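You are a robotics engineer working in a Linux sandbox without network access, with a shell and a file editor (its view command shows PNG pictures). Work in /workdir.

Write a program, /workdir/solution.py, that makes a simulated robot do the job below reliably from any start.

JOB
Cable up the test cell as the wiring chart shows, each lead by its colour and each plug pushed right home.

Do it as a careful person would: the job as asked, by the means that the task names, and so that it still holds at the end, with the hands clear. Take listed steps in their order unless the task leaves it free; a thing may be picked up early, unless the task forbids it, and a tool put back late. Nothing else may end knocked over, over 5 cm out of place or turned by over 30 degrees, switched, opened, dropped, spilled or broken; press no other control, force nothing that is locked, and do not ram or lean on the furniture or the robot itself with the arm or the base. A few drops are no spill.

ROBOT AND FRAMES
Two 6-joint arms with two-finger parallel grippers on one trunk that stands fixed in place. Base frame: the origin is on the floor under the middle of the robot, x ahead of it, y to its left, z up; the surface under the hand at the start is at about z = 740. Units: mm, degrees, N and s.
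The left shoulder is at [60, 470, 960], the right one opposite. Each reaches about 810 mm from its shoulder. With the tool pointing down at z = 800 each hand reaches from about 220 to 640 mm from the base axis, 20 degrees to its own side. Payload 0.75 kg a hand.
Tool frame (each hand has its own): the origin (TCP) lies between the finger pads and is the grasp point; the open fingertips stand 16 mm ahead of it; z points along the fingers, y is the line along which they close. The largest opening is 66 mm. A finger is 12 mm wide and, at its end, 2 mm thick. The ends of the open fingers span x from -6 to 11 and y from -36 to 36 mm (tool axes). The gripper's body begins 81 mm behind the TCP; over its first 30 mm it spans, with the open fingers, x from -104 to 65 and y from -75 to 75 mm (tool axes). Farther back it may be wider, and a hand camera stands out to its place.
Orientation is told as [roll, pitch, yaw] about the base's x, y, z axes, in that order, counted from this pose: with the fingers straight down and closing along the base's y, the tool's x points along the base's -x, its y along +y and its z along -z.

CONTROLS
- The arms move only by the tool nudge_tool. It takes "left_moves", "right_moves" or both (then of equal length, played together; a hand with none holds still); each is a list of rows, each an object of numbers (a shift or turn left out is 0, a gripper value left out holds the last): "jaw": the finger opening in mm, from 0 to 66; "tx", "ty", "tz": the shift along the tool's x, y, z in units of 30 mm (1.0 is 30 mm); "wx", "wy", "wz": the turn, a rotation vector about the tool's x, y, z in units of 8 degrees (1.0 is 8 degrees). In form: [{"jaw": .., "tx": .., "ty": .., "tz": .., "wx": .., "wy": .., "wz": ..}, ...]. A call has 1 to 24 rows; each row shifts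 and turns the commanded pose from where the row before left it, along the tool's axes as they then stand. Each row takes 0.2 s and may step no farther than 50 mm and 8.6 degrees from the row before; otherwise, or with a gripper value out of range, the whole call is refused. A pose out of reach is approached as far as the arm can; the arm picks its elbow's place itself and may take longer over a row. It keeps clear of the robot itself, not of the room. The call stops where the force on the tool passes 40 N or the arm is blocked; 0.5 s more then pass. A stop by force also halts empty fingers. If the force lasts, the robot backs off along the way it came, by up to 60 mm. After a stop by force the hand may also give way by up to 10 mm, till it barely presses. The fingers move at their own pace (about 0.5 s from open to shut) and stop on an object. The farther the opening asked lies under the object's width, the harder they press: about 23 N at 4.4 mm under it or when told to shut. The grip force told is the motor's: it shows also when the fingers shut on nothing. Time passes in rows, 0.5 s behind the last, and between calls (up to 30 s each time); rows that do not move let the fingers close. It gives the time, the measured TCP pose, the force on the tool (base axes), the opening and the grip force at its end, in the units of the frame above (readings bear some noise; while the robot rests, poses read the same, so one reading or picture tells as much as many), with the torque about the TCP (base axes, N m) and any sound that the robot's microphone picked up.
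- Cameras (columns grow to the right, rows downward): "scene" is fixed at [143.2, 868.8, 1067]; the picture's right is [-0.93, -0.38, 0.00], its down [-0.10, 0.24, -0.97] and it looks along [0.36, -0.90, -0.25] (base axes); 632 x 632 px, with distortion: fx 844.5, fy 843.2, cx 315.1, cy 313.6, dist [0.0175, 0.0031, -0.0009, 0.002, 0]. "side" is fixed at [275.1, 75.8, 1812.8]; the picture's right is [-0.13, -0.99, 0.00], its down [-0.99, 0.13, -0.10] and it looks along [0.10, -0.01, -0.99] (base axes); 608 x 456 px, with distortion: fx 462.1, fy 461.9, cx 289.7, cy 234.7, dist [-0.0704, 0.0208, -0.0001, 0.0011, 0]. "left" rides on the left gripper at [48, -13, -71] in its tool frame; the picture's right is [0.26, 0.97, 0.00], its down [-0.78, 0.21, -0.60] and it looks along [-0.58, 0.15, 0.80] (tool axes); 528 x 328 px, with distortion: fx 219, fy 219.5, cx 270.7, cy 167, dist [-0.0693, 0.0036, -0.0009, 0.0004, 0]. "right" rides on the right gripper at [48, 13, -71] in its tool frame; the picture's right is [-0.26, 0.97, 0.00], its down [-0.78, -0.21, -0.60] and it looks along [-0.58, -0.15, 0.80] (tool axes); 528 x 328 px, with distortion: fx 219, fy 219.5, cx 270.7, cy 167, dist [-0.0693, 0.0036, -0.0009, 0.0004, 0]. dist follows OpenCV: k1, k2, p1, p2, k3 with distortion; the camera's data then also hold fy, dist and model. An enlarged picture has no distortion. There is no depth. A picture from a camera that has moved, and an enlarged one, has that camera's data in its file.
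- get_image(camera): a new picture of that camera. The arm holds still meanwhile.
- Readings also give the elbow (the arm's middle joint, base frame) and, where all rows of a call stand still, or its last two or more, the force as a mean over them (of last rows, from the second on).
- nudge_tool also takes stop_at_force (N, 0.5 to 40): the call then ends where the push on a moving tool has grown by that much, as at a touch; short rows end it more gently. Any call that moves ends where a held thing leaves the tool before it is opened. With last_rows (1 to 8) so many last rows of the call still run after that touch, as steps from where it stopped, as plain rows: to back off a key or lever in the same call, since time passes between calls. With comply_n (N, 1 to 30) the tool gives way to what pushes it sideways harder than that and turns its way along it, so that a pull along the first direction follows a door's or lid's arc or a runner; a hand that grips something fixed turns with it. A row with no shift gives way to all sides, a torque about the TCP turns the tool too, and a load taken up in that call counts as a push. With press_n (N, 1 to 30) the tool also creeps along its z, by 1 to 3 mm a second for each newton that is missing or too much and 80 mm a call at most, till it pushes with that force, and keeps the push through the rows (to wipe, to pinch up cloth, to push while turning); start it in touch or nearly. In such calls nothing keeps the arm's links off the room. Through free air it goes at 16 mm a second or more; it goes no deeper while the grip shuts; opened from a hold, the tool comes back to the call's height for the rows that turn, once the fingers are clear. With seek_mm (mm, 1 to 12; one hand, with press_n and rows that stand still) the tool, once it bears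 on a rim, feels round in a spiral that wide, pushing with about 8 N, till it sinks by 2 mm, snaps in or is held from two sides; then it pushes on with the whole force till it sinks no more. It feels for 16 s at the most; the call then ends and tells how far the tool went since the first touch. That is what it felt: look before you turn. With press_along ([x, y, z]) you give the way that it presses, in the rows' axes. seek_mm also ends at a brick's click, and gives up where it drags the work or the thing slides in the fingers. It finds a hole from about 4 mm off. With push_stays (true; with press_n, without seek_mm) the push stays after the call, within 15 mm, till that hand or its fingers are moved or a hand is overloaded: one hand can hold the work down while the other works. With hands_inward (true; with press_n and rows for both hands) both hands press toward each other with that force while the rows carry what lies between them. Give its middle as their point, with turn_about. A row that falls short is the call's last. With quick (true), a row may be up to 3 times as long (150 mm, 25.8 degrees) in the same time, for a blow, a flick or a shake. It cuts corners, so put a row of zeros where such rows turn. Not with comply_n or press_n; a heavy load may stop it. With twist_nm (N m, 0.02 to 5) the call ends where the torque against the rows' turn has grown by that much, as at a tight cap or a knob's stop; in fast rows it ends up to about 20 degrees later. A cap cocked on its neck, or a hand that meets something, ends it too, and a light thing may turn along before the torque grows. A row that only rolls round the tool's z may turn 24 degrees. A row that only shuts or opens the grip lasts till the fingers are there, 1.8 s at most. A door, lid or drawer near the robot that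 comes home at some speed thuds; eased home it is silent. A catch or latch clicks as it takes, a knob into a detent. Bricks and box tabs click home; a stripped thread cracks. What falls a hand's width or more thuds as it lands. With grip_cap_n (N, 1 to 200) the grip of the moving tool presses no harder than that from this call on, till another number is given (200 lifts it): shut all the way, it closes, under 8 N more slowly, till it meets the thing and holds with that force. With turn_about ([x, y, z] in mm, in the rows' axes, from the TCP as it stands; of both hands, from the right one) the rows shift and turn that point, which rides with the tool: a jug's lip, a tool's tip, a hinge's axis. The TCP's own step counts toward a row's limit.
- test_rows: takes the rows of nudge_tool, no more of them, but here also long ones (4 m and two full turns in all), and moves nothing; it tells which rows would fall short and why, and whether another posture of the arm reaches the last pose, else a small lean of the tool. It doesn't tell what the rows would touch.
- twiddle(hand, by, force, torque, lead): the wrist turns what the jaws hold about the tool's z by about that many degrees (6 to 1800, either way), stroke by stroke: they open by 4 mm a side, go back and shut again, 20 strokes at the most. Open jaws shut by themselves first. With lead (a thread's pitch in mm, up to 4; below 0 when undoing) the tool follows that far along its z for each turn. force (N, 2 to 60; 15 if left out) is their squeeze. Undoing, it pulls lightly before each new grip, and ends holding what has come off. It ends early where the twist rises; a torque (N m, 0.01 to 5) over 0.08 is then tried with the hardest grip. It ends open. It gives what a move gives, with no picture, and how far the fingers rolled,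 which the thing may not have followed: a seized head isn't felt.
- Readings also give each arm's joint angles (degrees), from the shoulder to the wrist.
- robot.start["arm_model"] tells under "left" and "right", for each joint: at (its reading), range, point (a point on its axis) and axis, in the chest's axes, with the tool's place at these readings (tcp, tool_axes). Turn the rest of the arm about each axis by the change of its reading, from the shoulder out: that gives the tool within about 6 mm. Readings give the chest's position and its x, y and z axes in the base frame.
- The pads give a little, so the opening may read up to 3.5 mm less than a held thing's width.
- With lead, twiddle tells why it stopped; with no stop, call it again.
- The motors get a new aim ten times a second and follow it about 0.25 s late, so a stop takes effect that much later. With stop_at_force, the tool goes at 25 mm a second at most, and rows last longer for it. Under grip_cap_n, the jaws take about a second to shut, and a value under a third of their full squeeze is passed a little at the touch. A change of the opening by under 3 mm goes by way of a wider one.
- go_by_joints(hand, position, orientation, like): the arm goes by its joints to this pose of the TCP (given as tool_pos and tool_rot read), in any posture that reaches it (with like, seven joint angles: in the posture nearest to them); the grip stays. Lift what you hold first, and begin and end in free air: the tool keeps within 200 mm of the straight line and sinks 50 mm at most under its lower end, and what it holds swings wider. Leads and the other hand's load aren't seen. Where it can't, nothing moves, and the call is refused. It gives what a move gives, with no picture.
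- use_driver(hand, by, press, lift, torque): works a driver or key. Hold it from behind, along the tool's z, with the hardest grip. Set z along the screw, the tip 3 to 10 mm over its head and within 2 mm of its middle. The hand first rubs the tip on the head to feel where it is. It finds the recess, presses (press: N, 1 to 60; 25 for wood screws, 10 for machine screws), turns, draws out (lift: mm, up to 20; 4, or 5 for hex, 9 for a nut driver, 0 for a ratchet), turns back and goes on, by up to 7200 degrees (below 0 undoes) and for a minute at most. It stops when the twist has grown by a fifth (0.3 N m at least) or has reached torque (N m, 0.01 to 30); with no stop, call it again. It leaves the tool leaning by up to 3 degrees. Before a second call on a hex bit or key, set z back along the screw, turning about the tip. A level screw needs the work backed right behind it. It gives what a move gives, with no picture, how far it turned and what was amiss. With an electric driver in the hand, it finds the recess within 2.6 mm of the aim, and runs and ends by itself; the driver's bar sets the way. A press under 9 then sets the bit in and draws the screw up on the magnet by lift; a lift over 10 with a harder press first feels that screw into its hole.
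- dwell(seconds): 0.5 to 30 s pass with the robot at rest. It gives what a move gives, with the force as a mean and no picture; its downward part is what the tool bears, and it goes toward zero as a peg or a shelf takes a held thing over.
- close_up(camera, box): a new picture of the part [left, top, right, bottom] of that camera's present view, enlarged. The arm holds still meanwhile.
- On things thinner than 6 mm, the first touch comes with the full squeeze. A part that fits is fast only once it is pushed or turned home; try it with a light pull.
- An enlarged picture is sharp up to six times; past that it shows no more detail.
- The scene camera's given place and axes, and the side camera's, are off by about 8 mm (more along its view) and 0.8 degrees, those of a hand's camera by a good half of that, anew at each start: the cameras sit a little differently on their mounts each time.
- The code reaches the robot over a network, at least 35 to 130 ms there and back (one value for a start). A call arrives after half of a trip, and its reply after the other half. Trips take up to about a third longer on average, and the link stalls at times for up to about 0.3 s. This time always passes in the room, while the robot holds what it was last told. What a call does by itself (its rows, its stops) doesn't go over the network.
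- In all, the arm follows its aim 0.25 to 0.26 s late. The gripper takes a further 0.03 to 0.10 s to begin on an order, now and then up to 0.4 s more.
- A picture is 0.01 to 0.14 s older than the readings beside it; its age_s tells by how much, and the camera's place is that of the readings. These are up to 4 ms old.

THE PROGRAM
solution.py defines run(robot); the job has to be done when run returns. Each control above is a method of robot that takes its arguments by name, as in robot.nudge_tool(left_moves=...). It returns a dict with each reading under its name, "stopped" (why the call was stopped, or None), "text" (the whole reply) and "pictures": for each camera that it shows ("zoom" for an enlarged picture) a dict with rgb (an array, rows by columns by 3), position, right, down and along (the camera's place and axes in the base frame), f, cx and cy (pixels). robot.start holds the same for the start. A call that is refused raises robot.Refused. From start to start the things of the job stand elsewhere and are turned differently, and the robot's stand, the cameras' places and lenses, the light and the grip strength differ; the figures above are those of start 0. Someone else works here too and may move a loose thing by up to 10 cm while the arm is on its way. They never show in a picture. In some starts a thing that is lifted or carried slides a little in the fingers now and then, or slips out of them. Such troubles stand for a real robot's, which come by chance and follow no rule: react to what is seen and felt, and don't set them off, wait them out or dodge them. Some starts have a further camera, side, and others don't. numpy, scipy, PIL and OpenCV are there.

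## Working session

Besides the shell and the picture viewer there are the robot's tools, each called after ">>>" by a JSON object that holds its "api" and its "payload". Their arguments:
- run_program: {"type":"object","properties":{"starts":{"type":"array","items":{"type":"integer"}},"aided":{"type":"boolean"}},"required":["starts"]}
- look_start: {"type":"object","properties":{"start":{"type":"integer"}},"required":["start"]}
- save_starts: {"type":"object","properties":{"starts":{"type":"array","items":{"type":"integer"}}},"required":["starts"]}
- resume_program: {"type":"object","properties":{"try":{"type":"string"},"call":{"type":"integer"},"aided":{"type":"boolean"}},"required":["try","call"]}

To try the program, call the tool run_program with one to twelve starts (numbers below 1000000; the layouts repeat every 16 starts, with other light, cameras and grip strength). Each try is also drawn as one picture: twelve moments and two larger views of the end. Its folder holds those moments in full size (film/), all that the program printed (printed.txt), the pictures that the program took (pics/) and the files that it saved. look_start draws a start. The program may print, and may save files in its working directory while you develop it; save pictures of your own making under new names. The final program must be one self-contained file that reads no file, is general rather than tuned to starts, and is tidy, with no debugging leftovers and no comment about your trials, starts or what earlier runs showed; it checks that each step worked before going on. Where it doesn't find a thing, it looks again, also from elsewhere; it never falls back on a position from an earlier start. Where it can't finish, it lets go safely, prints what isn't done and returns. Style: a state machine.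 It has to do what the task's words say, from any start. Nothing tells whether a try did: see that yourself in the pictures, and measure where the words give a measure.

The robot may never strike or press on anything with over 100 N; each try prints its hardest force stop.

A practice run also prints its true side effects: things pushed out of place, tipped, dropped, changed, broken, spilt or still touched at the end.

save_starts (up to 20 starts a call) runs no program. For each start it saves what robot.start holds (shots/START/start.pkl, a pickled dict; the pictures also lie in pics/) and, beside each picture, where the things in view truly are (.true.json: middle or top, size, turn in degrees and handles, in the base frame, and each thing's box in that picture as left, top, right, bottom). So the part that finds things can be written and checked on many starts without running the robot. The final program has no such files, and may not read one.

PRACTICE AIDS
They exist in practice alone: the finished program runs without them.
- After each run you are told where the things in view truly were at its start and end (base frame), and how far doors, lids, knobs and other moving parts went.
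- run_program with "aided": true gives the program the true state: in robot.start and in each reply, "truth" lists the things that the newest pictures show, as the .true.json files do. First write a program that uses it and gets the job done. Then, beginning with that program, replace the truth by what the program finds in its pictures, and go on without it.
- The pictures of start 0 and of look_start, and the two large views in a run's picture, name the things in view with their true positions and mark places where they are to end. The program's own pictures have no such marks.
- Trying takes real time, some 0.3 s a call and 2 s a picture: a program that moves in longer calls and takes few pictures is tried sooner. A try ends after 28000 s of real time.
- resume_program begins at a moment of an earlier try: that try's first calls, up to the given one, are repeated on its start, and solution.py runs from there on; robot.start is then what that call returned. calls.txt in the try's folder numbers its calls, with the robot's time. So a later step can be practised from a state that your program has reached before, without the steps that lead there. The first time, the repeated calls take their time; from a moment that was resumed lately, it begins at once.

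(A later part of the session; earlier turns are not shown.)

```bash
cd /workdir; ls; cat mk.sh; wc -l p_*.py; cat p_job.py
```

```text
_res.py
an1.py
an2.py
an3.py
an4.py
an5.py
an6.py
ba.py
base.py
cal1.py
cmap.py
dbg.py
dev.py
drift.py
drop.py
exp1.py
exp2.py
exp_lib.py
faces1.py
faces2.py
faces3.py
faces4.py
faces5.py
faces6.py
faceviews.pkl
find1.py
fing1.py
fing2.py
fing3.py
fmodels.pkl
fposes.pkl
lag2.py
lag3.py
lagdata.pkl
layouts.pkl
mk.sh
mont.py
order1.py
p_cell.py
p_face.py
p_geom.py
p_hand.py
p_hand_024.py
p_hand_old.py
p_job.py
p_job_020.py
p_job_023.py
p_job_024.py
p_job_025.py
p_job_028.py
p_job_029.py
p_job_old.py
p_plug.py
p_plug_028.py
p_plug_old.py
pics
plugs1.py
pr1.py
pr2.py
pr_lib.py
probe.py
probe_a.py
probe_lib.py
pushes.py
q1.py
q2.py
reach1.py
reach2.py
reach3.py
reach4.py
res.py
runs
shots
showp.py
solution.py
start0
stiff1.py
stiff2.py
t1.py
t2.py
t3.py
t4.py
t5.py
t6.py
t7.py
t8.py
t9.py
tips1.py
tr.sh
until.py
v
z1.py
cat p_geom.py p_face.py p_plug.py p_cell.py p_hand.py "$@" > solution.py
    55 p_cell.py
   173 p_face.py
   132 p_geom.py
   297 p_hand.py
   283 p_hand_024.py
   180 p_hand_old.py
   591 p_job.py
   430 p_job_020.py
   560 p_job_023.py
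   572 p_job_024.py
   572 p_job_025.py
   576 p_job_028.py
   587 p_job_029.py
   355 p_job_old.py
   294 p_plug.py
   271 p_plug_028.py
   148 p_plug_old.py
  6076 total

# ---------------------------------------------------------------------------------------------
# The job, as a state machine: each state does one step, checks it and gives the next state
# ---------------------------------------------------------------------------------------------

FINGERTIPS = pose((3.5, 0, 16))  # the middle of the fingers' ends, in the tool's frame
GRIPPER_CORNERS = box_corners([-104, 65], [-30, 30], [-81])
OPENINGS = [(13, 4.5), (7, 7.0), (20, 6.0)]  # opening beyond the plug's width, fingertips' height over the table
AIMS = [(0, 0)] * 3 + [(1.2, 0), (0, 1.2), (-1.2, 0), (0, -1.2), (0, 0)]  # off the socket's middle, push by push
MAX_TRIES = 8  # for a socket
MAX_STRAIN = 12

# How the fingers take a plug: tilted toward its nose, swivelled about the upright, leaning aside; the tips' height.
Grip = namedtuple("Grip", "tilt swivel lean height")


def grasp_on(plug, T, grip):
    """The tool's pose for taking a plug that lies at T. It follows some of the plug's pitch and none of its roll."""
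    middle = T @ pose((plug.GRIP, 0, 0))
    pitch = np.clip(-np.degrees(np.arcsin(middle[2, 0])), -7, 7)
    tips = levelled(middle) @ pose(turn=(0, pitch, 0)) @ pose((0, 0, grip.height - plug.height / 2), (grip.lean, 0, 0))
    return tips @ tool_pose((0, 0, 0), grip.tilt, grip.swivel) @ inverse(FINGERTIPS)


class Job:
    def __init__(self, robot):
        self.robot = robot
        self.hands = {side: Hand(robot, side) for side in ("left", "right")}
        self.hand = self.hands["left"]
        self.home = set()  # the sockets whose plug is home
        self.inspected = set()
        self.tries = Counter()  # by socket
        self.loose = {lead: [] for lead in WIRING}  # the poses of the plugs on the table, in the row's frame
        self.unseen = set(WIRING)  # the leads whose plugs have to be looked for
        self.crossings = []  # where cables were seen to cross: (upper lead, lower lead, place in the row's frame)
        self.lead = self.plug = self.socket = self.grip = None
        self.front = None  # the pose of the socket's device, as last seen
        self.lying = None  # the pose of the plug to be taken
        self.held = None  # its pose in the tool's frame
        self.room = 0  # how much wider than the plug the fingers open
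        self.pushes = 0

    def run(self):
        state, refusals = self.choose, 0
        while state:
            try:
                state = state()
            except self.robot.Refused as refusal:
                print(f"The robot refused a call: {refusal}")
                refusals += 1
                state = self.report if refusals > 5 else self.put_down if self.holding() else self.choose

    # -- Places -------------------------------------------------------------------------------

    @property
    def row(self):
        """The frame of the row of devices: the controller's front."""
        return self.hand.fronts["controller"]

    def in_row(self, T):
        return (inverse(self.row) @ T)[:3, 3]

    def socket_in_row(self, lead, socket):
        fronts, (device, name) = self.hands[lead.side].fronts, socket
        return inverse(fronts["controller"]) @ fronts[device] @ pose((0, FRONTS[device].sockets[name][0], 0))

    def along_row(self, lead, socket):
        return self.socket_in_row(lead, socket)[1, 3]

    def path_from(self, lead, socket):
        return cable_path(*(self.along_row(lead, end) for end in sorted(lead.sockets, key=lambda end: end != socket)))

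    def riders(self, lead, T):
        """The loose plugs whose cables lie over the cable of the plug at T: (lead, distance from that crossing)."""
        for upper, lower, place in self.crossings:
            if lower == lead and min(self.loose[lead], key=lambda other: np.linalg.norm(other[:3, 3] - place)) is T:
                yield from ((upper, np.linalg.norm(other[:3, 3] - place)) for other in self.loose[upper])

    def open_sockets(self, lead):
        return [socket for socket in lead.sockets if socket not in self.home]

    def open_leads(self):
        """The leads with a socket that is still worth a try."""
        return [lead for lead in WIRING if any(self.tries[socket] < MAX_TRIES for socket in self.open_sockets(lead))]

    @property
    def helping(self):
        """Whether the hand is only moving a plug into the other hand's reach."""
        return self.hand.side != self.lead.side

    @property
    def mouth(self):
        """The pose of the socket, which is also that of a plug that is home in it."""
        device, name = self.socket
        return self.front @ pose((0, FRONTS[device].sockets[name][0], 0))

    @property
    def tip(self):
        """The tip of the held plug, in the tool's frame."""
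        return carry(self.held, (self.plug.nose_length, 0, 0))

    @property
    def depth(self):
        """How far that tip is inside the socket."""
        return carry(inverse(self.mouth) @ self.hand.tool, self.tip)[0]

    def before_socket(self, distance, aside=0, above=0):
        """The tool's pose that holds the plug's tip so far before the socket, in line with it."""
        y, z = np.add(AIMS[self.pushes], (aside, above))
        return self.mouth @ pose((-distance - self.plug.nose_length, y, z)) @ inverse(self.held)

    def free_spot(self, y):
        """A pose on the table near that y of the row, clear of the other plugs and cables."""
        taken = [self.plug.spine(T, 100) for plugs in self.loose.values() for T in plugs]
        taken += [self.path_from(lead, socket) for lead in WIRING for socket in lead.sockets if socket in self.home]
        out = self.hands[self.lead.side].out
        spots = [pose((x, y + out * aside, TABLE + self.plug.height / 2 - SOCKET_LEVEL))
                 for x in (-75, -105) for aside in range(-20, 71, 10)]

        def merit(T):
            strain = self.hand.arm.strain(grasp_on(self.plug, self.row @ T, Grip(22, 0, 0, 5)))
            return clearance(self.plug.spine(T), taken) - abs(T[1, 3] - y) / 5 - 2 * strain

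        return self.row @ max(spots, key=merit)

    def best_grip(self, height):
        """The grip that is easiest for the arm, both where the plug lies and where it goes; None if out of reach."""
        hand, plug, options = self.hand, self.plug, []
        destination = self.free_spot(0) if self.helping else self.mouth
        for tilt in (8, 15, 22, 29):
            there = max(hand.arm.strain(grasp_on(plug, destination @ pose((x, 0, 0)), Grip(tilt, 0, 0, height)))
                        for x in (-45, 3))
            for swivel in (0, -12, 12, -24, 24):
                for lean in (0, -8, 8):
                    grip = Grip(tilt, swivel, lean, height + abs(lean) / 6)
                    T = grasp_on(plug, self.lying, grip)
                    here = hand.arm.strain(T)
                    x, _, z = carry(inverse(self.row) @ T, GRIPPER_CORNERS).T
                    if here < MAX_STRAIN and ((x < -15) | (z > TALLEST + 3)).all():
                        options.append((0.6 * here + there + (abs(tilt - 22) + abs(swivel) + 1.3 * abs(lean)) / 3, grip))
        return min(options)[1] if options else None

    # -- Moves --------------------------------------------------------------------------------

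    def travel(self, target, jaw=None):
        """Go to a pose with the empty hand, at a height that clears the leads."""
        hand = self.hand
        if hand.tool[2, 3] < SOCKET_LEVEL + 35:
            hand.step(raised(hand.tool, SOCKET_LEVEL + 55 - hand.tool[2, 3]), 20)
        return hand.go(target, 10, 35, jaw)

    def park(self):
        hand = self.hand
        if hand.tool[2, 3] < SOCKET_LEVEL + 140:
            self.travel(shifted(hand.tool, (min(400 - hand.tool[0, 3], 0), 0, SOCKET_LEVEL + 160 - hand.tool[2, 3])))
        hand.swing(tool_pose((330, hand.out * 330, 1000), 0, 0))

    def take_up(self, lead, side, socket=None):
        """Turn to a lead with that hand; the other one makes room."""
        for self.hand in self.hands.values():
            if self.hand.side != side and (self.hand.out * self.hand.tool[1, 3] < 300 or self.hand.tool[2, 3] < 950):
                self.park()
        self.hand, self.lead, self.plug, self.socket = self.hands[side], lead, PLUGS[lead.colour], socket
        self.held, self.pushes = None, 0
        if socket:
            fronts = self.hands[lead.side].fronts
            self.front = self.row @ inverse(fronts["controller"]) @ fronts[socket[0]]

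    def trouble(self, what, state):
        print(f"{self.lead.colour} lead: {what}")
        return state

    def search_failed(self, what):
        self.tries.update(self.open_sockets(self.lead))
        return self.trouble(what, self.choose)

    # -- Looks --------------------------------------------------------------------------------

    def holding(self):
        return self.held is not None and self.plug.width - 4 < self.hand.gap < self.plug.width + 3

    def hiders(self, picture, T):
        """What may hide parts of the plug at T: the fingers, the other leads and the socket's device."""
        device = Solid(carry(self.mouth, box_corners([0, 40], [-25, 25], [-25, 25])))
        return self.hand.hiders + [OtherLeads(picture, self.plug.colour, T), device]

    def seated(self):
        """The room that the lead's plugs take in their sockets: nothing seen there is a loose plug."""
        room = box_corners([-40, 5], [-12, 12], [-10, 12])
        return [Solid(carry(self.row @ self.socket_in_row(self.lead, socket), room))
                for socket in self.lead.sockets if socket in self.home]

    def see_front(self, device, guess, slack):
        """Look at a whole front that lies within slack mm of the guess; its pose, or None."""
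        front = FRONTS[device]
        picture = self.hand.look(carry(guess, front.outline()), slack)
        guess, _ = front.search(picture, guess, (slack, slack, min(slack, 30)), (-5, 0, 5))
        if slack > 20:
            return self.see_front(device, guess, 10)
        seen, marks = front.refine(picture, guess, (10, 10, 10, 5, 5, 8), (5, 3, 2, 1, 0.7), self.hand.hiders)
        return seen if len(marks) > 0.4 * len(front.marks) else None

    def see_socket(self, slack):
        """Correct the pose of the socket's front by what shows of it between the fingers."""
        hand, (device, name) = self.hand, self.socket
        width = 32 if slack > 3 else 14
        picture = hand.look(carry(self.mouth, box_corners([0], [-width, width], [-width, 30])), slack)
        slacks = [s for s in (10, 7, 4, 2, 1, 0.7) if s <= slack]
        hiders = hand.hiders + self.plug.at(hand.tool @ self.held if self.holding() else self.mouth)
        seen, marks = FRONTS[device].refine(picture, self.front, (1, 1, 1, 0.4, 0.4, 0.4), slacks, hiders,
                                            FRONTS[device].sockets[name][0])
        if len(marks) >= 3:
            self.front = seen
        return len(marks) >= 3

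    def see_held(self):
        """Measure how the plug sits in the fingers, where it may have slid or turned. False if it sits badly."""
        hand, plug = self.hand, self.plug
        T, pivot = hand.tool @ self.held, pose((plug.GRIP, 0, 0))
        picture = hand.look(carry(T, plug.corners()), 9)
        guesses = [T @ pivot @ pose((slide, 0, lift), (0, turn, 0)) @ inverse(pivot) for slide, lift, turn in (
            (0, 0, 0), (5, 0, 0), (-5, 0, 0), (0, 0, 14), (0, 0, -14), (0, -4, 0), (0, 4, 0), (10, 0, 0), (-10, 0, 0))]
        seen, share = plug.best_fit(picture, guesses, (4, 0.5, 4, 8 if plug.round else 3, 8, 1.5), self.hiders(picture, T))
        if share < 0.72:
            return False
        self.held = inverse(hand.tool) @ seen
        if plug.round:
            self.held = rolled(self.held, np.degrees(np.arctan2(self.held[1, 2], self.held[1, 1])))
        x, _, z = (inverse(self.held) @ FINGERTIPS)[:3, 3]
        return -28 < x < -8 and z < 4 and 0 < np.degrees(np.arcsin(self.held[2, 0])) < 42

    def see_lying(self, reach):
        """Measure the plug on the table, which lies within reach mm of where it was last seen."""
        plug, last = self.plug, self.lying
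        picture = self.hand.look(carry(last, plug.corners()), reach)

        def doubt(sighting):
            change = twist_of(inverse(levelled(last)) @ sighting[0])
            return np.linalg.norm(change[:2]) / 200 + abs(change[5]) / 600 - sighting[1]

        def guesses():
            if reach < 20:
                yield last
            sightings = plug.sightings(picture, levelled(last), (-45 - reach, 10 + reach), (-20 - reach, 20 + reach),
                                       self.seated())
            yield from (T @ pose((x, 0, 0)) for T, _ in sorted(sightings, key=doubt)[:2] for x in (0, -4, 4))

        seen, share = plug.best_fit(picture, guesses(), (6, 6, 4, 10 if plug.round else 4, 3, 8), self.hiders(picture, last),
                                    lambda T: rolled(levelled(T), roll_of(T) * plug.round))
        if share > 0.74:
            self.lying = seen
        return share > 0.74

    # -- States -------------------------------------------------------------------------------

    def choose(self):
        """Take up next a plug that drags no other along and whose cable will lie clear of those still loose."""
        leads = self.open_leads()
        if not leads:
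            return self.inspect
        for lead in sorted(leads, key=lambda lead: lead.side != self.hand.side):
            if lead in self.unseen:
                self.take_up(lead, lead.side)
                return self.find if all(device in self.hand.fronts for device, _ in lead.sockets) else self.survey

        options = []
        for lead in leads:
            # The inner plug goes to the controller, the outer one to the device.
< truncated lines 381-431 >
...f.search_failed("the controller is not to be seen")

        devices = [device for lead in WIRING if lead.side == hand.side for device, _ in lead.sockets[1:]]
        for y, back in ((260, 170), (190, 210), (340, 190)):
            missing = [device for device in devices if device not in rough]
            if missing:
                self.travel(rough["controller"] @ tool_pose((-back, hand.out * y, 135), 35, 0))
                picture = hand.look(carry(rough["controller"], box_corners([0], hand.out * np.array([120, 470]), [-45, 45])))
                for device in missing:
                    picture.pose = hand.tool @ hand.mount
                    beside = rough["controller"] @ pose((0, hand.out * 310, 0))
                    guess, score = FRONTS[device].search(picture, beside, (30, 160, 30), (-6, 0, 6))
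                    if score > 0.4:
                        record(device, guess, 8)

        # The last looks are taken from close by, in the posture for plugging in.
        far = len(sightings)
        for device in sorted(rough, key=lambda name: -hand.out * rough[name][1, 3]):
            middle, tilt = (hand.out * 55, 26) if device == "controller" else (0, 17)
            for back, up in ((135, 65), (90, 36)):
                self.travel(rough[device] @ tool_pose((-back, middle, up), tilt + (back - 90) / 8, 0))
                if not record(device, rough[device], 16):
                    record(device, rough[device], 60)
        near = {device: rough[device] for device, _, _ in sightings[far:]}
        if not all(device in near for device, _ in self.lead.sockets):
            return self.search_failed("one of its devices is not to be seen")
        hand.fronts.update(near)
        return self.find

    def find(self):
        """Look over the table for the lead's loose plugs and for where its cable crosses others."""
        hand, lead = self.hand, self.lead
        wanted, found = len(self.open_sockets(lead)), []
        x, y = -110, np.mean([self.along_row(lead, socket) for socket in lead.sockets])
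        if self.loose[lead]:
            x, y = np.mean([T[:2, 3] for T in self.loose[lead]], 0)
        for back, aside in ((0, 0), (1, 0), (0, 1), (0, -1), (1, 1), (1, -1), (0, 2), (0, -2), (1, 2), (1, -2)):
            middle = np.array([np.clip(x, -150, -110) - 110 * back, y + hand.out * 130 * aside])
            middle[1] = hand.out * max(hand.out * middle[1], -40)
            view = self.row @ tool_pose((middle[0] - 70 + 30 * back, middle[1], 170), 20 - 7 * back, 0)
            if hand.out * middle[1] > 520 or hand.arm.strain(view) > MAX_STRAIN:
                continue
            self.travel(view, jaw=66)
            picture = hand.look(carry(self.row, box_corners(middle[0] + np.array([-100, 100]),
                                                            middle[1] + np.array([-170, 170]), [-35])))
            xs, ys = (middle[0] - 140, -8), (middle[1] - 260, middle[1] + 260)
            self.crossings += [(LEADS[upper], LEADS[lower], place)
                               for upper, lower, place in Plan(picture, self.row, xs, ys, 5, hand.hiders).crossings()]
            found += self.plug.sightings(picture, self.row, xs, ys, self.seated())
            found.sort(key=lambda sighting: -sighting[1])
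            found = [(T, score) for n, (T, score) in enumerate(found)
                     if all(np.linalg.norm(T[:2, 3] - other[:2, 3]) > 30 for other, _ in found[:n])]
            if sum(score > 1.0 for _, score in found) >= wanted and (back or aside or wanted == 1):
                break
        self.loose[lead] = [inverse(self.row) @ T for T, _ in found[:wanted]]
        self.unseen.discard(lead)
        return self.choose if found else self.search_failed("no loose plug is to be seen")

    def approach(self):
        """Hover over the plug, measure it and choose the grip. A plug out of reach is left to the other hand."""
        hand, plug, variant = self.hand, self.plug, self.tries[self.socket] - 1
        self.grip = self.best_grip(OPENINGS[0][1])
        for _ in range(2):
            across = hand.out * self.in_row(self.lying)[1] < -20
            if not self.helping and across and (self.grip is None or variant > 2):
                return self.hand_over
            if self.grip is None:
                break
            expected = self.lying
            self.travel(grasp_on(plug, self.lying, self.grip) @ pose((0, 0, -78)), jaw=50)
            if not self.see_lying(32):
                return self.trouble("the plug is not where it was seen", self.choose)
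            # Beside another cable the fingers open less and stay higher.
            flanks = box_corners(plug.GRIP + np.arange(-8, 9, 4), np.outer((-1, 1), plug.width / 2 + np.arange(2, 14, 2)).flat,
                                 [4 - plug.height / 2])
            crowded = OtherLeads(hand.picture, plug.colour, self.lying).meets(None, carry(self.lying, flanks)).mean() > 0.08
            self.room, height = OPENINGS[(variant + crowded) % len(OPENINGS)]
            self.grip = self.best_grip(height)
            change = twist_of(inverse(levelled(expected)) @ levelled(self.lying))
            if self.grip and np.linalg.norm(change[:2]) < 20 and abs(change[5]) < 12:
                break
        return self.grasp if self.grip else self.trouble("the plug lies out of reach", self.choose)

    def hand_over(self):
        """Call in the other hand for a plug that lies on its side."""
        T = inverse(self.row) @ self.lying
        other = next(hand for hand in self.hands.values() if hand is not self.hand)
        if not other.fronts:
            return self.trouble("the plug lies out of reach", self.choose)
        self.take_up(self.lead, other.side, self.socket)
        self.lying = self.row @ T
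        return self.approach

    def grasp(self):
        """Come down on the plug, looking again on the way, and shut the fingers on it."""
        hand, plug, grip = self.hand, self.plug, self.grip

        def over_plug(height):
            return raised(grasp_on(plug, self.lying, grip), height)

        hand.go(over_plug(24), 4.0, 12, plug.width + self.room + abs(grip.swivel) / 4, 2)
        if not self.see_lying(14):
            return self.trouble("the plug is not where it was seen", self.choose)
        hand.go(over_plug(12), 2.5, 4, steps=2)
        hand.advance(over_plug(0), FINGERTIPS[:3, 3], np.array([0, 0, -1.0]))
        for correction in range(4):
            if not self.see_lying(10):
                return self.trouble("the plug is not between the fingers", self.choose)
            miss = np.abs(twist_of(inverse(hand.tool) @ over_plug(0))[:3] / (2.5, 3.0, 1.8)).max()
            if miss < 1 or correction == 3:
                break
            hand.step(over_plug(0), 2)
        if miss > 2.2:
            return self.trouble("the fingers do not get down beside the plug", self.choose)
        # Shutting the fingers centres the plug and squares it to them.
        square = inverse(grasp_on(plug, np.eye(4), grip._replace(swivel=0, lean=0))) @ pose((plug.GRIP, 0, 0))
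        middle = rolled(self.lying, -roll_of(self.lying)) @ pose((plug.GRIP, 0, 0))
        offset = twist_of(inverse(hand.tool @ square) @ middle) * (1, 0, 1, 0, 1, 0)
        self.held = square @ pose(offset[:3], offset[3:]) @ pose((-plug.GRIP, 0, 0))
        hand.set_jaw(0)
        if not self.holding():
            return self.trouble(f"the fingers shut to {hand.gap:.0f} mm, not on the plug alone", self.let_go)
        return self.push if np.linalg.norm((inverse(self.mouth) @ self.lying)[:3, 3]) < 14 else self.carry

    def carry(self):
        """Lift the plug and bring it before its socket, over the plugs that are in."""
        hand = self.hand
        end = self.before_socket(62)
        far = abs((inverse(end) @ hand.tool)[1, 3]) > 45
        level = SOCKET_LEVEL + (40 if far else 20)
        lifted = raised(hand.tool, level - hand.tool[2, 3])
        ahead = self.in_row(lifted)[0] + (95 if far else 70)
        arrived = hand.step(shifted(lifted, -max(ahead, 0) * self.row[:3, 0]), 14)
        if arrived and self.holding() and not self.helping:
            arrived = hand.step(raised(end, level - end[2, 3]), 16)
        if not self.holding():
            return self.trouble("the plug slipped out", self.let_go)
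        if not arrived:
            return self.trouble("the lead is held back", self.put_down)
        return self.put_down if self.helping else self.sight

    def sight(self):
        """From a hand's breadth before the socket, where it shows between the fingers, measure it and the plug."""
        hand = self.hand
        for aside, above, slack in ((9, 0, 7), (17, 5, 7), (2, -5, 10), (12, -8, 10)):
            hand.go(self.before_socket(45, -hand.out * aside, above), 5.0, 8)
            if not self.holding():
                return self.trouble("the plug slipped out", self.let_go)
            if not self.see_held():
                return self.trouble("the plug sits askew in the fingers", self.put_down)
            if self.see_socket(slack):
                return self.align
        return self.trouble("the socket is not to be seen", self.put_down)

    def align(self):
        """Bring the plug's tip up to the socket in ever shorter steps, so that no joint has to turn back."""
        hand, way = self.hand, self.mouth[:3, 0]
        hand.step(self.before_socket(26), 4)
        self.see_socket(3)
        for distance in (14, 8, 3.5):
            hand.advance(self.before_socket(distance), self.tip, way)
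            if not self.holding():
                return self.trouble("the plug slipped out", self.let_go)
            if distance == 14:
                if not self.see_held():
                    return self.trouble("the plug sits askew in the fingers", self.put_down)
                self.see_socket(2)
        return self.push

    def push(self):
        """Slide the plug in, and where it meets resistance push ever harder, straight along the socket, till it snaps."""
        hand, way, full = self.hand, self.mouth[:3, 0], self.plug.nose_length
        line, snaps, force, steer = self.before_socket(0), hand.snaps, 0.0, np.zeros(3)
        for _ in range(24):
            depth = self.depth
            target = shifted(line, (depth + 2) * way + steer * (depth < 2))
            if not hand.bear(target, self.tip, force * way, hand.ways) or hand.snaps > snaps:
                break
            miss = carry(hand.tool, self.tip) - carry(line, self.tip) - self.depth * way
            if -2.5 < self.depth < 1.2 and np.linalg.norm(miss) > 1 and np.linalg.norm(steer) < 1.8:
                steer -= 0.7 * miss
            elif self.depth < depth + 1.2:
                force += 3
            # A tip that has not got in is on the rim, and more force would not help.
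            if force > (7 if self.depth < 1.2 else 13 if self.depth < 3.5 else 30) or self.depth > full + 4:
                break
        hand.bear(hand.tool, self.tip, np.zeros(3), np.zeros(6))
        if hand.snaps > snaps or (self.depth > full - 2 and self.holding() and self.see_held() and self.depth > full - 2):
            return self.release
        return self.withdraw

    def withdraw(self):
        """Draw the plug back for another try."""
        hand = self.hand
        if self.holding():
            hand.step(shifted(hand.tool, -(self.depth + 15) * self.mouth[:3, 0]), 4)
        if not self.holding():
            return self.trouble("the plug slipped out", self.let_go)
        if self.pushes + 1 == len(AIMS):
            return self.trouble("the plug does not go in", self.put_down)
        self.pushes += 1
        return self.sight

    def release(self):
        """Let go of the plug in its socket and draw the fingers off upward."""
        hand = self.hand
        hand.set_jaw(self.plug.width + 18)
        self.held = None
        hand.step(shifted(hand.tool, -10 * self.mouth[:3, 0] + (0, 0, 45)), 10)
        self.home.add(self.socket)
        self.inspected.clear()
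        return self.choose

    def put_down(self):
        """Lay the plug on a free spot of the table."""
        hand = self.hand
        spot = self.free_spot(0 if self.helping else self.in_row(hand.tool)[1]) @ inverse(self.held)
        for height, pace in ((45, 12), (3, 6)):
            if self.holding():
                hand.step(raised(spot, height), pace)
        return self.let_go

    def let_go(self):
        self.loose[self.lead].append(inverse(self.row) @ self.hand.tool @ self.held)
        self.hand.set_jaw(self.plug.width + 16)
        self.held = None
        return self.choose

    def inspect(self):
        """Turn to a plug that has not been looked at since the last one went in."""
        due = [(lead, socket) for lead in WIRING for socket in lead.sockets if socket in self.home - self.inspected]
        if not due:
            return self.choose if self.open_leads() else self.finish
        lead, socket = min(due, key=lambda pair: (pair[0].side != self.hand.side, self.along_row(*pair)))
        self.take_up(lead, lead.side, socket)
        self.inspected.add(socket)
        return self.check

    def check(self):
        """See that the plug's shoulder lies against its socket. If not, it is pushed again, or looked for."""
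        hand, plug, (device, name) = self.hand, self.plug, self.socket
        self.room, self.grip = OPENINGS[0][0], Grip(22, 0, 0, OPENINGS[0][1])
        for aside in (0, 15, -15):
            self.travel(grasp_on(plug, self.mouth, self.grip) @ pose((0, aside, -45)), jaw=60)
            if not self.see_socket(7):
                continue
            picture = hand.look(carry(self.mouth, plug.corners()), 12)
            self.lying, share = plug.best_fit(picture, [self.mouth @ pose((x, 0, 0)) for x in (0, -4, -8)],
                                              (4, 0.5, 0.5, 10 if plug.round else 2, 2, 1.5), self.hiders(picture, self.mouth))
            if share > 0.74 and (inverse(self.mouth) @ self.lying)[0, 3] > -3:
                return self.inspect
            if share > 0.74 or FRONTS[device].shows_empty(picture, self.front, name):
                self.home.discard(self.socket)
                self.unseen.add(self.lead)
                self.tries[self.socket] += 1
                again = share > 0.74 and self.tries[self.socket] <= MAX_TRIES
                return self.trouble("the plug is not right home", self.grasp if again else self.inspect)
        return self.trouble(f"the plug went into the {device}, but cannot be made out there", self.inspect)

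    def finish(self):
        for self.hand in self.hands.values():
            self.park()
        return self.report

    def report(self):
        for lead in WIRING:
            for device, name in self.open_sockets(lead):
                print(f"Not done: the {lead.colour} lead is not home in socket {name} of the {device}.")
        return None


def run(robot):
    Job(robot).run()
```

```bash
cd /workdir; sed -n 225,300p p_job.py
```

```text
            return False
        self.held = inverse(hand.tool) @ seen
        if plug.round:
            self.held = rolled(self.held, np.degrees(np.arctan2(self.held[1, 2], self.held[1, 1])))
        x, _, z = (inverse(self.held) @ FINGERTIPS)[:3, 3]
        return -28 < x < -8 and z < 4 and 0 < np.degrees(np.arcsin(self.held[2, 0])) < 42

    def see_lying(self, reach):
        """Measure the plug on the table, which lies within reach mm of where it was last seen."""
        plug, last = self.plug, self.lying
        picture = self.hand.look(carry(last, plug.corners()), reach)

        def doubt(sighting):
            change = twist_of(inverse(levelled(last)) @ sighting[0])
            return np.linalg.norm(change[:2]) / 200 + abs(change[5]) / 600 - sighting[1]

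        def guesses():
            if reach < 20:
                yield last
            sightings = plug.sightings(picture, levelled(last), (-45 - reach, 10 + reach), (-20 - reach, 20 + reach),
                                       self.seated())
            yield from (T @ pose((x, 0, 0)) for T, _ in sorted(sightings, key=doubt)[:2] for x in (0, -4, 4))

        seen, share = plug.best_fit(picture, guesses(), (6, 6, 4, 10 if plug.round else 4, 3, 8), self.hiders(picture, last),
                                    lambda T: rolled(levelled(T), roll_of(T) * plug.round))
        if share > 0.74:
            self.lying = seen
        return share > 0.74

    # -- States -------------------------------------------------------------------------------

    def choose(self):
        """Take up next a plug that drags no other along and whose cable will lie clear of those still loose."""
        leads = self.open_leads()
        if not leads:
            return self.inspect
        for lead in sorted(leads, key=lambda lead: lead.side != self.hand.side):
            if lead in self.unseen:
                self.take_up(lead, lead.side)
                return self.find if all(device in self.hand.fronts for device, _ in lead.sockets) else self.survey

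        options = []
        for lead in leads:
            # The inner plug goes to the controller, the outer one to the device.
            plugs = sorted(self.loose[lead], key=lambda T: self.hands[lead.side].out * T[1, 3])
            sockets = self.open_sockets(lead)
            if len(plugs) == 1:
                sockets.sort(key=lambda socket: abs(self.along_row(lead, socket) - plugs[0][1, 3]))
            for T, socket in zip(plugs, sockets):
                others = [self.plug.spine(other) for plugs in self.loose.values() for other in plugs if other is not T]
                path = np.concatenate([self.path_from(lead, end) for end in lead.sockets if end in self.home | {socket}])
                drag = max((np.clip((170 - distance) / 3, 0, 30) for _, distance in self.riders(lead, T)), default=0)
                merit = clearance(path, others) - drag - 8 * max(self.tries[socket] - 2, 0)
                if self.tries[socket] < MAX_TRIES:
                    options.append((merit + 4 * (lead.side == self.hand.side), lead, socket, T))
        if not options:
            self.unseen.update(leads)
            self.tries.update(socket for lead in leads for socket in self.open_sockets(lead))
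            return self.choose
        _, lead, socket, T = max(options, key=lambda option: option[0])
        self.take_up(lead, lead.side, socket)
        self.tries[socket] += 1
        self.unseen.update([lead], (upper for upper, distance in self.riders(lead, T) if distance < 200))
        self.loose[lead] = [other for other in self.loose[lead] if other is not T]
        self.lying = self.row @ T
        return self.approach

    def survey(self):
        """Find the fingertips and the fronts of this hand's devices, and from them the arm's own error."""
        hand = self.hand
        for y in (200, 260, 140):
            hand.swing(tool_pose((330, hand.out * y, 910), 0, 0))
            hand.set_jaw(66)
            if hand.find_fingertips():
                break
        else:
```

```bash
cd /workdir; cat p_geom.py p_cell.py; cat dbg.py; cat tr.sh
```

```text
from collections import Counter, namedtuple
from itertools import combinations, product

import cv2
import numpy as np
from scipy.optimize import least_squares, nnls
from scipy.spatial import ConvexHull
from scipy.spatial.distance import cdist
from scipy.spatial.transform import Rotation

# ---------------------------------------------------------------------------------------------
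# Poses (4 x 4 matrices, mm) and pictures
# ---------------------------------------------------------------------------------------------


def pose(shift=(0, 0, 0), turn=(0, 0, 0)):
    """A pose from a shift and a rotation vector in degrees."""
    T = np.eye(4)
    T[:3, :3] = cv2.Rodrigues(np.radians(np.array(turn, float)))[0]
    T[:3, 3] = shift
    return T


def inverse(T):
    return np.linalg.inv(T)


def turn_of(T):
    """The rotation vector of a pose, in degrees."""
    return Rotation.from_matrix(T[:3, :3]).as_rotvec(degrees=True)


def twist_of(T):
    return np.r_[T[:3, 3], turn_of(T)]


def heading_of(T):
    return np.degrees(np.arctan2(T[1, 0], T[0, 0]))


def roll_of(T):
    return np.degrees(np.arctan2(T[2, 1], T[2, 2]))


def levelled(T):
    return pose(T[:3, 3], (0, 0, heading_of(T)))


def rolled(T, angle):
    return T @ pose(turn=(angle, 0, 0))


def raised(T, height):
    return pose((0, 0, height)) @ T


def carry(T, points):
    return np.asarray(points, float) @ T[:3, :3].T + T[:3, 3]


def box_corners(xs, ys, zs):
    return np.array(list(product(xs, ys, zs)), float)


class Picture:
    """A picture with its camera's lens and pose."""

    def __init__(self, data):
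        self.rgb = np.ascontiguousarray(data["rgb"])
        self.grey = cv2.cvtColor(self.rgb, cv2.COLOR_RGB2GRAY).astype(np.float32)
        self.size = np.array(self.grey.shape[::-1])
        self.f = data["f"]
        self.K = np.array([[self.f, 0, data["cx"]], [0, data.get("fy", self.f), data["cy"]], [0, 0, 1]])
        self.dist = np.array(data.get("dist", np.zeros(5)), float)
        u, _, v = np.linalg.svd(np.array([data["right"], data["down"], data["along"]], float).T)
        self.pose = pose(data["position"])
        self.pose[:3, :3] = u @ v

    @property
    def eye(self):
        return self.pose[:3, 3]

    def project(self, points):
        local = carry(inverse(self.pose), np.reshape(points, (-1, 3)))
        flat = local[:, :2] / np.maximum(local[:, 2:], 1.0)
        r2 = np.minimum((flat ** 2).sum(1, keepdims=True), 3.0)
        flat = flat * (1 + self.dist[0] * r2 + self.dist[1] * r2 ** 2)
        return flat * np.diag(self.K)[:2] + self.K[:2, 2]

    def shows(self, points, hiders=()):
        """Which points lie in the picture and behind none of the hiders."""
        pixels = self.project(points)
        shown = ((pixels > 3) & (pixels < self.size - 4)).all(1)
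        for hider in hiders:
            shown &= ~hider.meets(self.eye, points, margin=0.6)
        return shown

    def rays(self, pixels):
        flat = cv2.undistortPoints(np.reshape(pixels, (-1, 1, 2)).astype(float), self.K, self.dist)[:, 0]
        return np.c_[flat, np.ones(len(flat))] @ self.pose[:3, :3].T

    def sample(self, image, pixels):
        pixels = pixels.astype(np.float32)
        return cv2.remap(image, pixels[..., 0], pixels[..., 1], cv2.INTER_LINEAR, borderMode=cv2.BORDER_REPLICATE)


def fit_pose(errors, start, prior, spread, rounds=6):
    """The pose that makes errors(pose) small (in units of their noise; outliers lose weight).

    It is held to the prior by spread: six standard deviations, in mm and degrees along the prior's axes.
    Gives the pose and the covariance of these six numbers.
    """
    x = twist_of(inverse(prior) @ start)
    hold = np.diag(1 / np.square(np.array(spread, float)))

    def at(x):
        return prior @ pose(x[:3], x[3:])

    for _ in range(rounds):
        e = errors(at(x))
        J = np.stack([(errors(at(x + 0.01 * d)) - e) / 0.01 for d in np.eye(6)], 1)
        scale = max(2.0, 2.5 * np.median(np.abs(e)))
        weighted = J.T / (1 + (e / scale) ** 2)
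        covariance = np.linalg.inv(weighted @ J + hold)
        x = x - covariance @ (weighted @ e + hold @ x)
    return at(x), covariance


def peak_offset(left, middle, right):
    """Where a parabola through three samples peaks, counted from the middle one."""
    return 0.5 * (left - right) / np.minimum(left - 2 * middle + right, -1e-9)


# ---------------------------------------------------------------------------------------------
# The test cell
# ---------------------------------------------------------------------------------------------

TABLE = 740.0
SOCKET_LEVEL = TABLE + 40
TALLEST = 86  # the highest device, over the sockets

FRONTS = {
    "stop station": Front(74, (130, 25), [("STOP", BOLD, 0.13, 17.49, 11.19), ("STOP STATION", PLAIN, -0.11, -29.65, 6.12)],
                          {"STOP": (0, "round")}),
    "enabling switch": Front(76.6, (170, 25), [("ENABLE", BOLD, 0.29, 19.31, 7.75),
                                               ("ENABLING SWITCH", PLAIN, -0.07, -28.95, 5.02)], {"ENABLE": (0, "round")}),
    "controller": Front(235.7, (40, 200), [("ENABLE", BOLD, 85.3, 19.22, 7.79), ("STOP", BOLD, 30.11, 17.43, 11.34),
                                           ("LAN", BOLD, -29.72, 17.18, 11.67), ("USB", BOLD, -84.79, 17.39, 11.32),
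                                           ("CELL CONTROLLER", PLAIN, 0.25, -31.33, 9.37)],
                        {"ENABLE": (85, "round"), "STOP": (30, "round"), "LAN": (-30, "lan"), "USB": (-85, "usb")}),
    "cell camera": Front(69.4, (90, 200), [("USB", BOLD, 0.35, 17.54, 11.4), ("CELL CAMERA", PLAIN, 0.32, -29.53, 5.85)],
                         {"USB": (0, "usb")}),
    "network switch": Front(126.8, (55, 200), [("1", BOLD, 32.45, 17.5, 12.12), ("2", BOLD, -31.4, 17.37, 12.11),
                                               ("NETWORK SWITCH", PLAIN, 0.49, -30.8, 8.25)],
                            {"1": (32, "spare"), "2": (-32, "lan")}),
}

PLUGS = {
    "red": Plug("red", 12.7, 14.9, (10.8, 8.2), collar=8),
    "green": Plug("green", 12.7, 14.9, (10.8, 8.2), collar=8),
    "white": Plug("white", 17, 12.3, (11, 11.75, 4.8)),
    "yellow": Plug("yellow", 15, 12, (12, 11.3, 6.4)),
}

# The wiring chart, with the hand on whose side each lead runs.
Lead = namedtuple("Lead", "colour side sockets")
WIRING = [
    Lead("green", "left", (("controller", "ENABLE"), ("enabling switch", "ENABLE"))),
    Lead("red", "left", (("controller", "STOP"), ("stop station", "STOP"))),
    Lead("white", "right", (("controller", "USB"), ("cell camera", "USB"))),
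    Lead("yellow", "right", (("controller", "LAN"), ("network switch", "2"))),
]
LEADS = {lead.colour: lead for lead in WIRING}


def cable_path(here, there):
    """How a cable lies between two sockets at these places along the row: points (x, y) of its half next to the first."""
    span = abs(there - here)
    reach, bulge = 370 - span / 3, 0.42 * (380 - span) * np.sign(there - here)
    t = np.linspace(0, 0.5, 30)[:, None]
    return (np.c_[(1 - t) ** 3, 3 * t * (1 - t) ** 2, 3 * t ** 2 * (1 - t), t ** 3]
            @ np.array([(0, here), (-reach, here - bulge), (-reach, there + bulge), (0, there)]))


def clearance(points, others):
    """How far some points (x, y) keep from each of the other sets of points; more than 40 mm is as good as 40."""
    return min([40.0] + [np.linalg.norm(points[:, None, :2] - other[:, :2], axis=2).min() for other in others])


# ---- development wrapper ----
import pickle as _pk, time as _time, io as _io, base64 as _b64, zlib as _zl, copy as _cp, traceback as _tb
np.set_printoptions(linewidth=200,suppress=True,precision=2)
_LOG=[]; _N=[0]; _STEPS=[]; _SNAPS={}; _J=[None]; _S=['']; _PICS={}
import builtins as _bi
_TXT=open('log.txt','w')
def print(*a):
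    t=' '.join(map(str,a)); _TXT.write(t+'\n'); _TXT.flush()
    if any(w in t for w in('lead: ','Not done','SUMMARY','Traceback','refused')): _bi.print(f'[{_N[0]}]',t)
def _note(tag,**k): _LOG.append((tag,_N[0],k))
def _wrap(cls,name,after):
    f=getattr(cls,name)
    def g(self,*a,**k):
        r=f(self,*a,**k); after(self,r,*a,**k); return r
    g.__name__=name; setattr(cls,name,g)
def _extra(r): return [l for l in r['text'].split('\n') if not l.startswith(('left_','right_','chest','time','left joints','right joints','stops so far'))]
def _nose():
    j=_J[0]
    try: return carry(inverse(j.mouth)@j.hand.tool,j.tip) if j.held is not None and j.socket else None
    except Exception: return None
def _sent(H,r,rows,**k):
    e=_extra(H.reply)
    if 'press_n' in k: _note('press',k=k,nose=_nose(),text=e,colour=_J[0].lead.colour,socket=_J[0].socket,F=H.force)
    if e or 'press_n' in k: print(f"   [{_N[0]}]",{a:b for a,b in k.items() if a!='press_along'},'F',H.force,'gap',H.gap,e,('nose',_nose()) if 'press_n' in k else '')
_wrap(Hand,'send',_sent)
def _aimed(H,r,*a):
    e=_extra(H.reply)
    if e or not r: print(f"   [{_N[0]}] set_aim",r,e)
_wrap(Hand,'set_aim',_aimed)
def _stepped(kind):
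    def f(H,r,target,*a,**k):
        _STEPS.append(dict(side=H.side,n=_N[0],target=target,tool=H.tool,read=H.read,aim=H.aim,joints=H.joints,F=H.force,lag=H.lag.state.copy(),ways=H.ways.copy(),state=_S[0],kind=kind,nose=_nose()))
        m=gap_between(target,H.tool)
        if _S[0] in('align','sight'): print(f"   [{_N[0]}] {kind} nose",_nose(),'turn',m[3:],'F',H.force,H.gap)
        elif _S[0] in('grasp','withdraw','carry','release','put_down') or np.linalg.norm(m[:3])>10: print(f"   [{_N[0]}] {kind} to",target[:3,3].round(),'miss',m,'F',H.force,H.gap)
    return f
_wrap(Hand,'step',_stepped('step')); _wrap(Hand,'advance',_stepped('adv'))
def _bore(H,r,target,tip,force,ways):
    job=_J[0]; M=np.array(H.reply[H.side+'_wrist_torque']); S=job.mouth; lag=H.arm.posture(H.aim,H.joints)-H.joints
    print(f"   [{_N[0]}] bear {np.linalg.norm(force):.0f} nose",_nose(),turn_of(inverse(S)@H.tool@job.held).round(1),'F',(H.force@S[:3,:3]).round(1),'M',M)
    _note('bear',force=np.linalg.norm(force),F=H.force,M=M,lag=lag,exp=H.lag.expected(H.joints,ways),joints=H.joints,J=H.arm.at(H.joints)[1],nose=_nose(),S=S,side=H.side,socket=job.socket,colour=job.lead.colour,snaps=H.snaps,relax=not np.any(ways),pushes=job.pushes,ways=H.ways.copy())
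_wrap(Hand,'bear',_bore)
_wrap(Hand,'find_fingertips',lambda H,r:print('   tips',r,H.mount[:3,3]))
_wrap(Hand,'calibrate',lambda H,r,s:print('     skew',twist_of(H.skew),H.zeros))
_wrap(Hand,'set_jaw',lambda H,r,j:print(f'   [{_N[0]}] jaw',j,H.gap,'F',H.force))
_wrap(Job,'best_grip',lambda J,r,*a:print('   grip',r))
def _pic(p): return dict(n=p.n,pose=p.pose.copy())
def _front(F,r,pic,guess,spread,slacks=(),hiders=(),about=0):
    name=[n for n,f in FRONTS.items() if f is F][0]; A=pose((0,about,0)); H=_J[0].hand
    print(f'   [{pic.n}] front',name,twist_of(inverse(guess@A)@r[0]@A),len(r[1]),'/',len(F.marks))
    _note('front',pic=_pic(pic),name=name,guess=guess,T=r[0],marks=r[1],tool=H.tool,gap=H.gap,about=about,held=_J[0].held,colour=_J[0].lead.colour,state=_S[0],spread=spread,slacks=slacks)
_wrap(Front,'refine',_front)
_wrap(Front,'search',lambda F,r,pic,*a:print(f'   [{pic.n}] search',round(r[1],2),twist_of(r[0])))
def _plug(P,r,pic,guesses,spread,*a,**k):
    if r[0] is None: print(f'   [{pic.n}] plug none'); return
    guess=r[0]
    H=_J[0].hand; g=_J[0].grip or Grip(22,0,0,4.5); nom=inverse(grasp_on(P,np.eye(4),g._replace(swivel=0,lean=0)))@pose((P.GRIP,0,0))
    print(f'   [{pic.n}] plug',round(r[1],2),twist_of(r[0]),'in hand',twist_of(inverse(H.tool@nom)@r[0]@pose((P.GRIP,0,0))),('SEAT',twist_of(inverse(_J[0].mouth)@r[0])) if _S[0]=='check' else '')
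    _note('plug',pic=_pic(pic),colour=P.colour,guess=guess,T=r[0],share=r[1],tool=H.tool,gap=H.gap,state=_S[0],spread=spread,mouth=_J[0].mouth)
_wrap(Plug,'best_fit',_plug)
_wrap(Plug,'sightings',lambda P,r,pic,fr,*a:(print(f'   [{pic.n}] sightings',[((inverse(_J[0].row)@T)[:2,3].round().tolist(),round(heading_of(inverse(_J[0].row)@T)),round(q,2)) for T,q in r]),_note('sight',pic=_pic(pic),colour=P.colour,frame=fr,span=a[:2],found=r)))
def _crossed(P,pic,*a,**k): pass
_oc=Plan.crossings
def _nc(P):
    r=list(_oc(P)); print('   crossings',[(u,l,p[:2].round().tolist()) for u,l,p in r]); return r
Plan.crossings=_nc
def _looked(H,r,*a,**k): r.n=_N[0]; _PICS[r.n]=(cv2.imencode('.jpg',r.rgb,[cv2.IMWRITE_JPEG_QUALITY,97,cv2.IMWRITE_JPEG_SAMPLING_FACTOR,cv2.IMWRITE_JPEG_SAMPLING_FACTOR_444])[1],r.K,r.pose.copy(),_S[0])
_wrap(Hand,'look',_looked)
class _Robot:
    def __init__(s,r): s._r=r
    def __getattr__(s,n):
        v=getattr(s._r,n)
        if n in('start','Refused'): return v
        def g(**k):
            _N[0]+=1; return v(**k)
        return g
def _named():
    d={n:c for n,c in globals().items() if isinstance(c,type) and n in('Job','Hand','Arm','Lag','Picture','Grip','Lead')}
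    d.update({'plug'+n:p for n,p in PLUGS.items()}); return d
def _freeze(job):
    names={id(v):k for k,v in _named().items()}
    class P(_pk.Pickler):
        def persistent_id(s,o):
            if isinstance(o,_Robot): return 'robot'
            if isinstance(o,np.ndarray) and o.size>5000: return 'none'
            return names.get(id(o))
    b=_io.BytesIO(); P(b,2).dump(job); return _zl.compress(b.getvalue())
def _thaw(blob,robot):
    names=dict(_named(),robot=robot,none=None)
    class U(_pk.Unpickler):
        def persistent_load(s,k): return names[k]
    return U(_io.BytesIO(_zl.decompress(blob))).load()
_RESUME=None; _PROBE=None; _UNTIL=None
def run(robot):
    t=_time.time(); robot=_Robot(robot)
    if _RESUME:
        _N[0],name,blob=_RESUME; job=_thaw(_b64.b64decode(blob),robot); state=getattr(job,name)
    else:
        job=Job(robot); state=job.choose
    _J[0]=job
    try:
        if _PROBE: state=_PROBE(job)
        while state:
            _S[0]=state.__name__
            _SNAPS[_N[0]]=(_S[0],_freeze(job))
            if _UNTIL and _UNTIL(job,_S[0]): break
            print(f'[{_N[0]}] {_S[0]}',job.lead.colour if job.lead else '',job.socket if _S[0] in('approach','push','check') else '',f"t={job.hand.reply['time'] if job.hand else 0}")
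            state=state()
    except Exception: print(_tb.format_exc())
    finally:
        _pk.dump(dict(log=_LOG,pics=_PICS,steps=_STEPS,snaps=_SNAPS,fronts={s:h.fronts for s,h in job.hands.items()}),open('log.pkl','wb'))
        print('SUMMARY home',len(job.home),'picks',sum(job.tries.values()),'pushes',sum(1 for t,n,k in _LOG if t=='bear' and k['relax']),'calls',_N[0],'real',round(_time.time()-t),'cpu',round(_time.process_time()))
# usage: tr.sh RUN  -> troubles and withdraws per start
for d in runs/$(printf %03d $1)_start*; do echo "== $d"; grep -E "lead: |withdraw|Not done|SUMMARY|Traceback|Error" $d/log.txt | cut -c1-150 | uniq -c | head -${2:-30}; done
```

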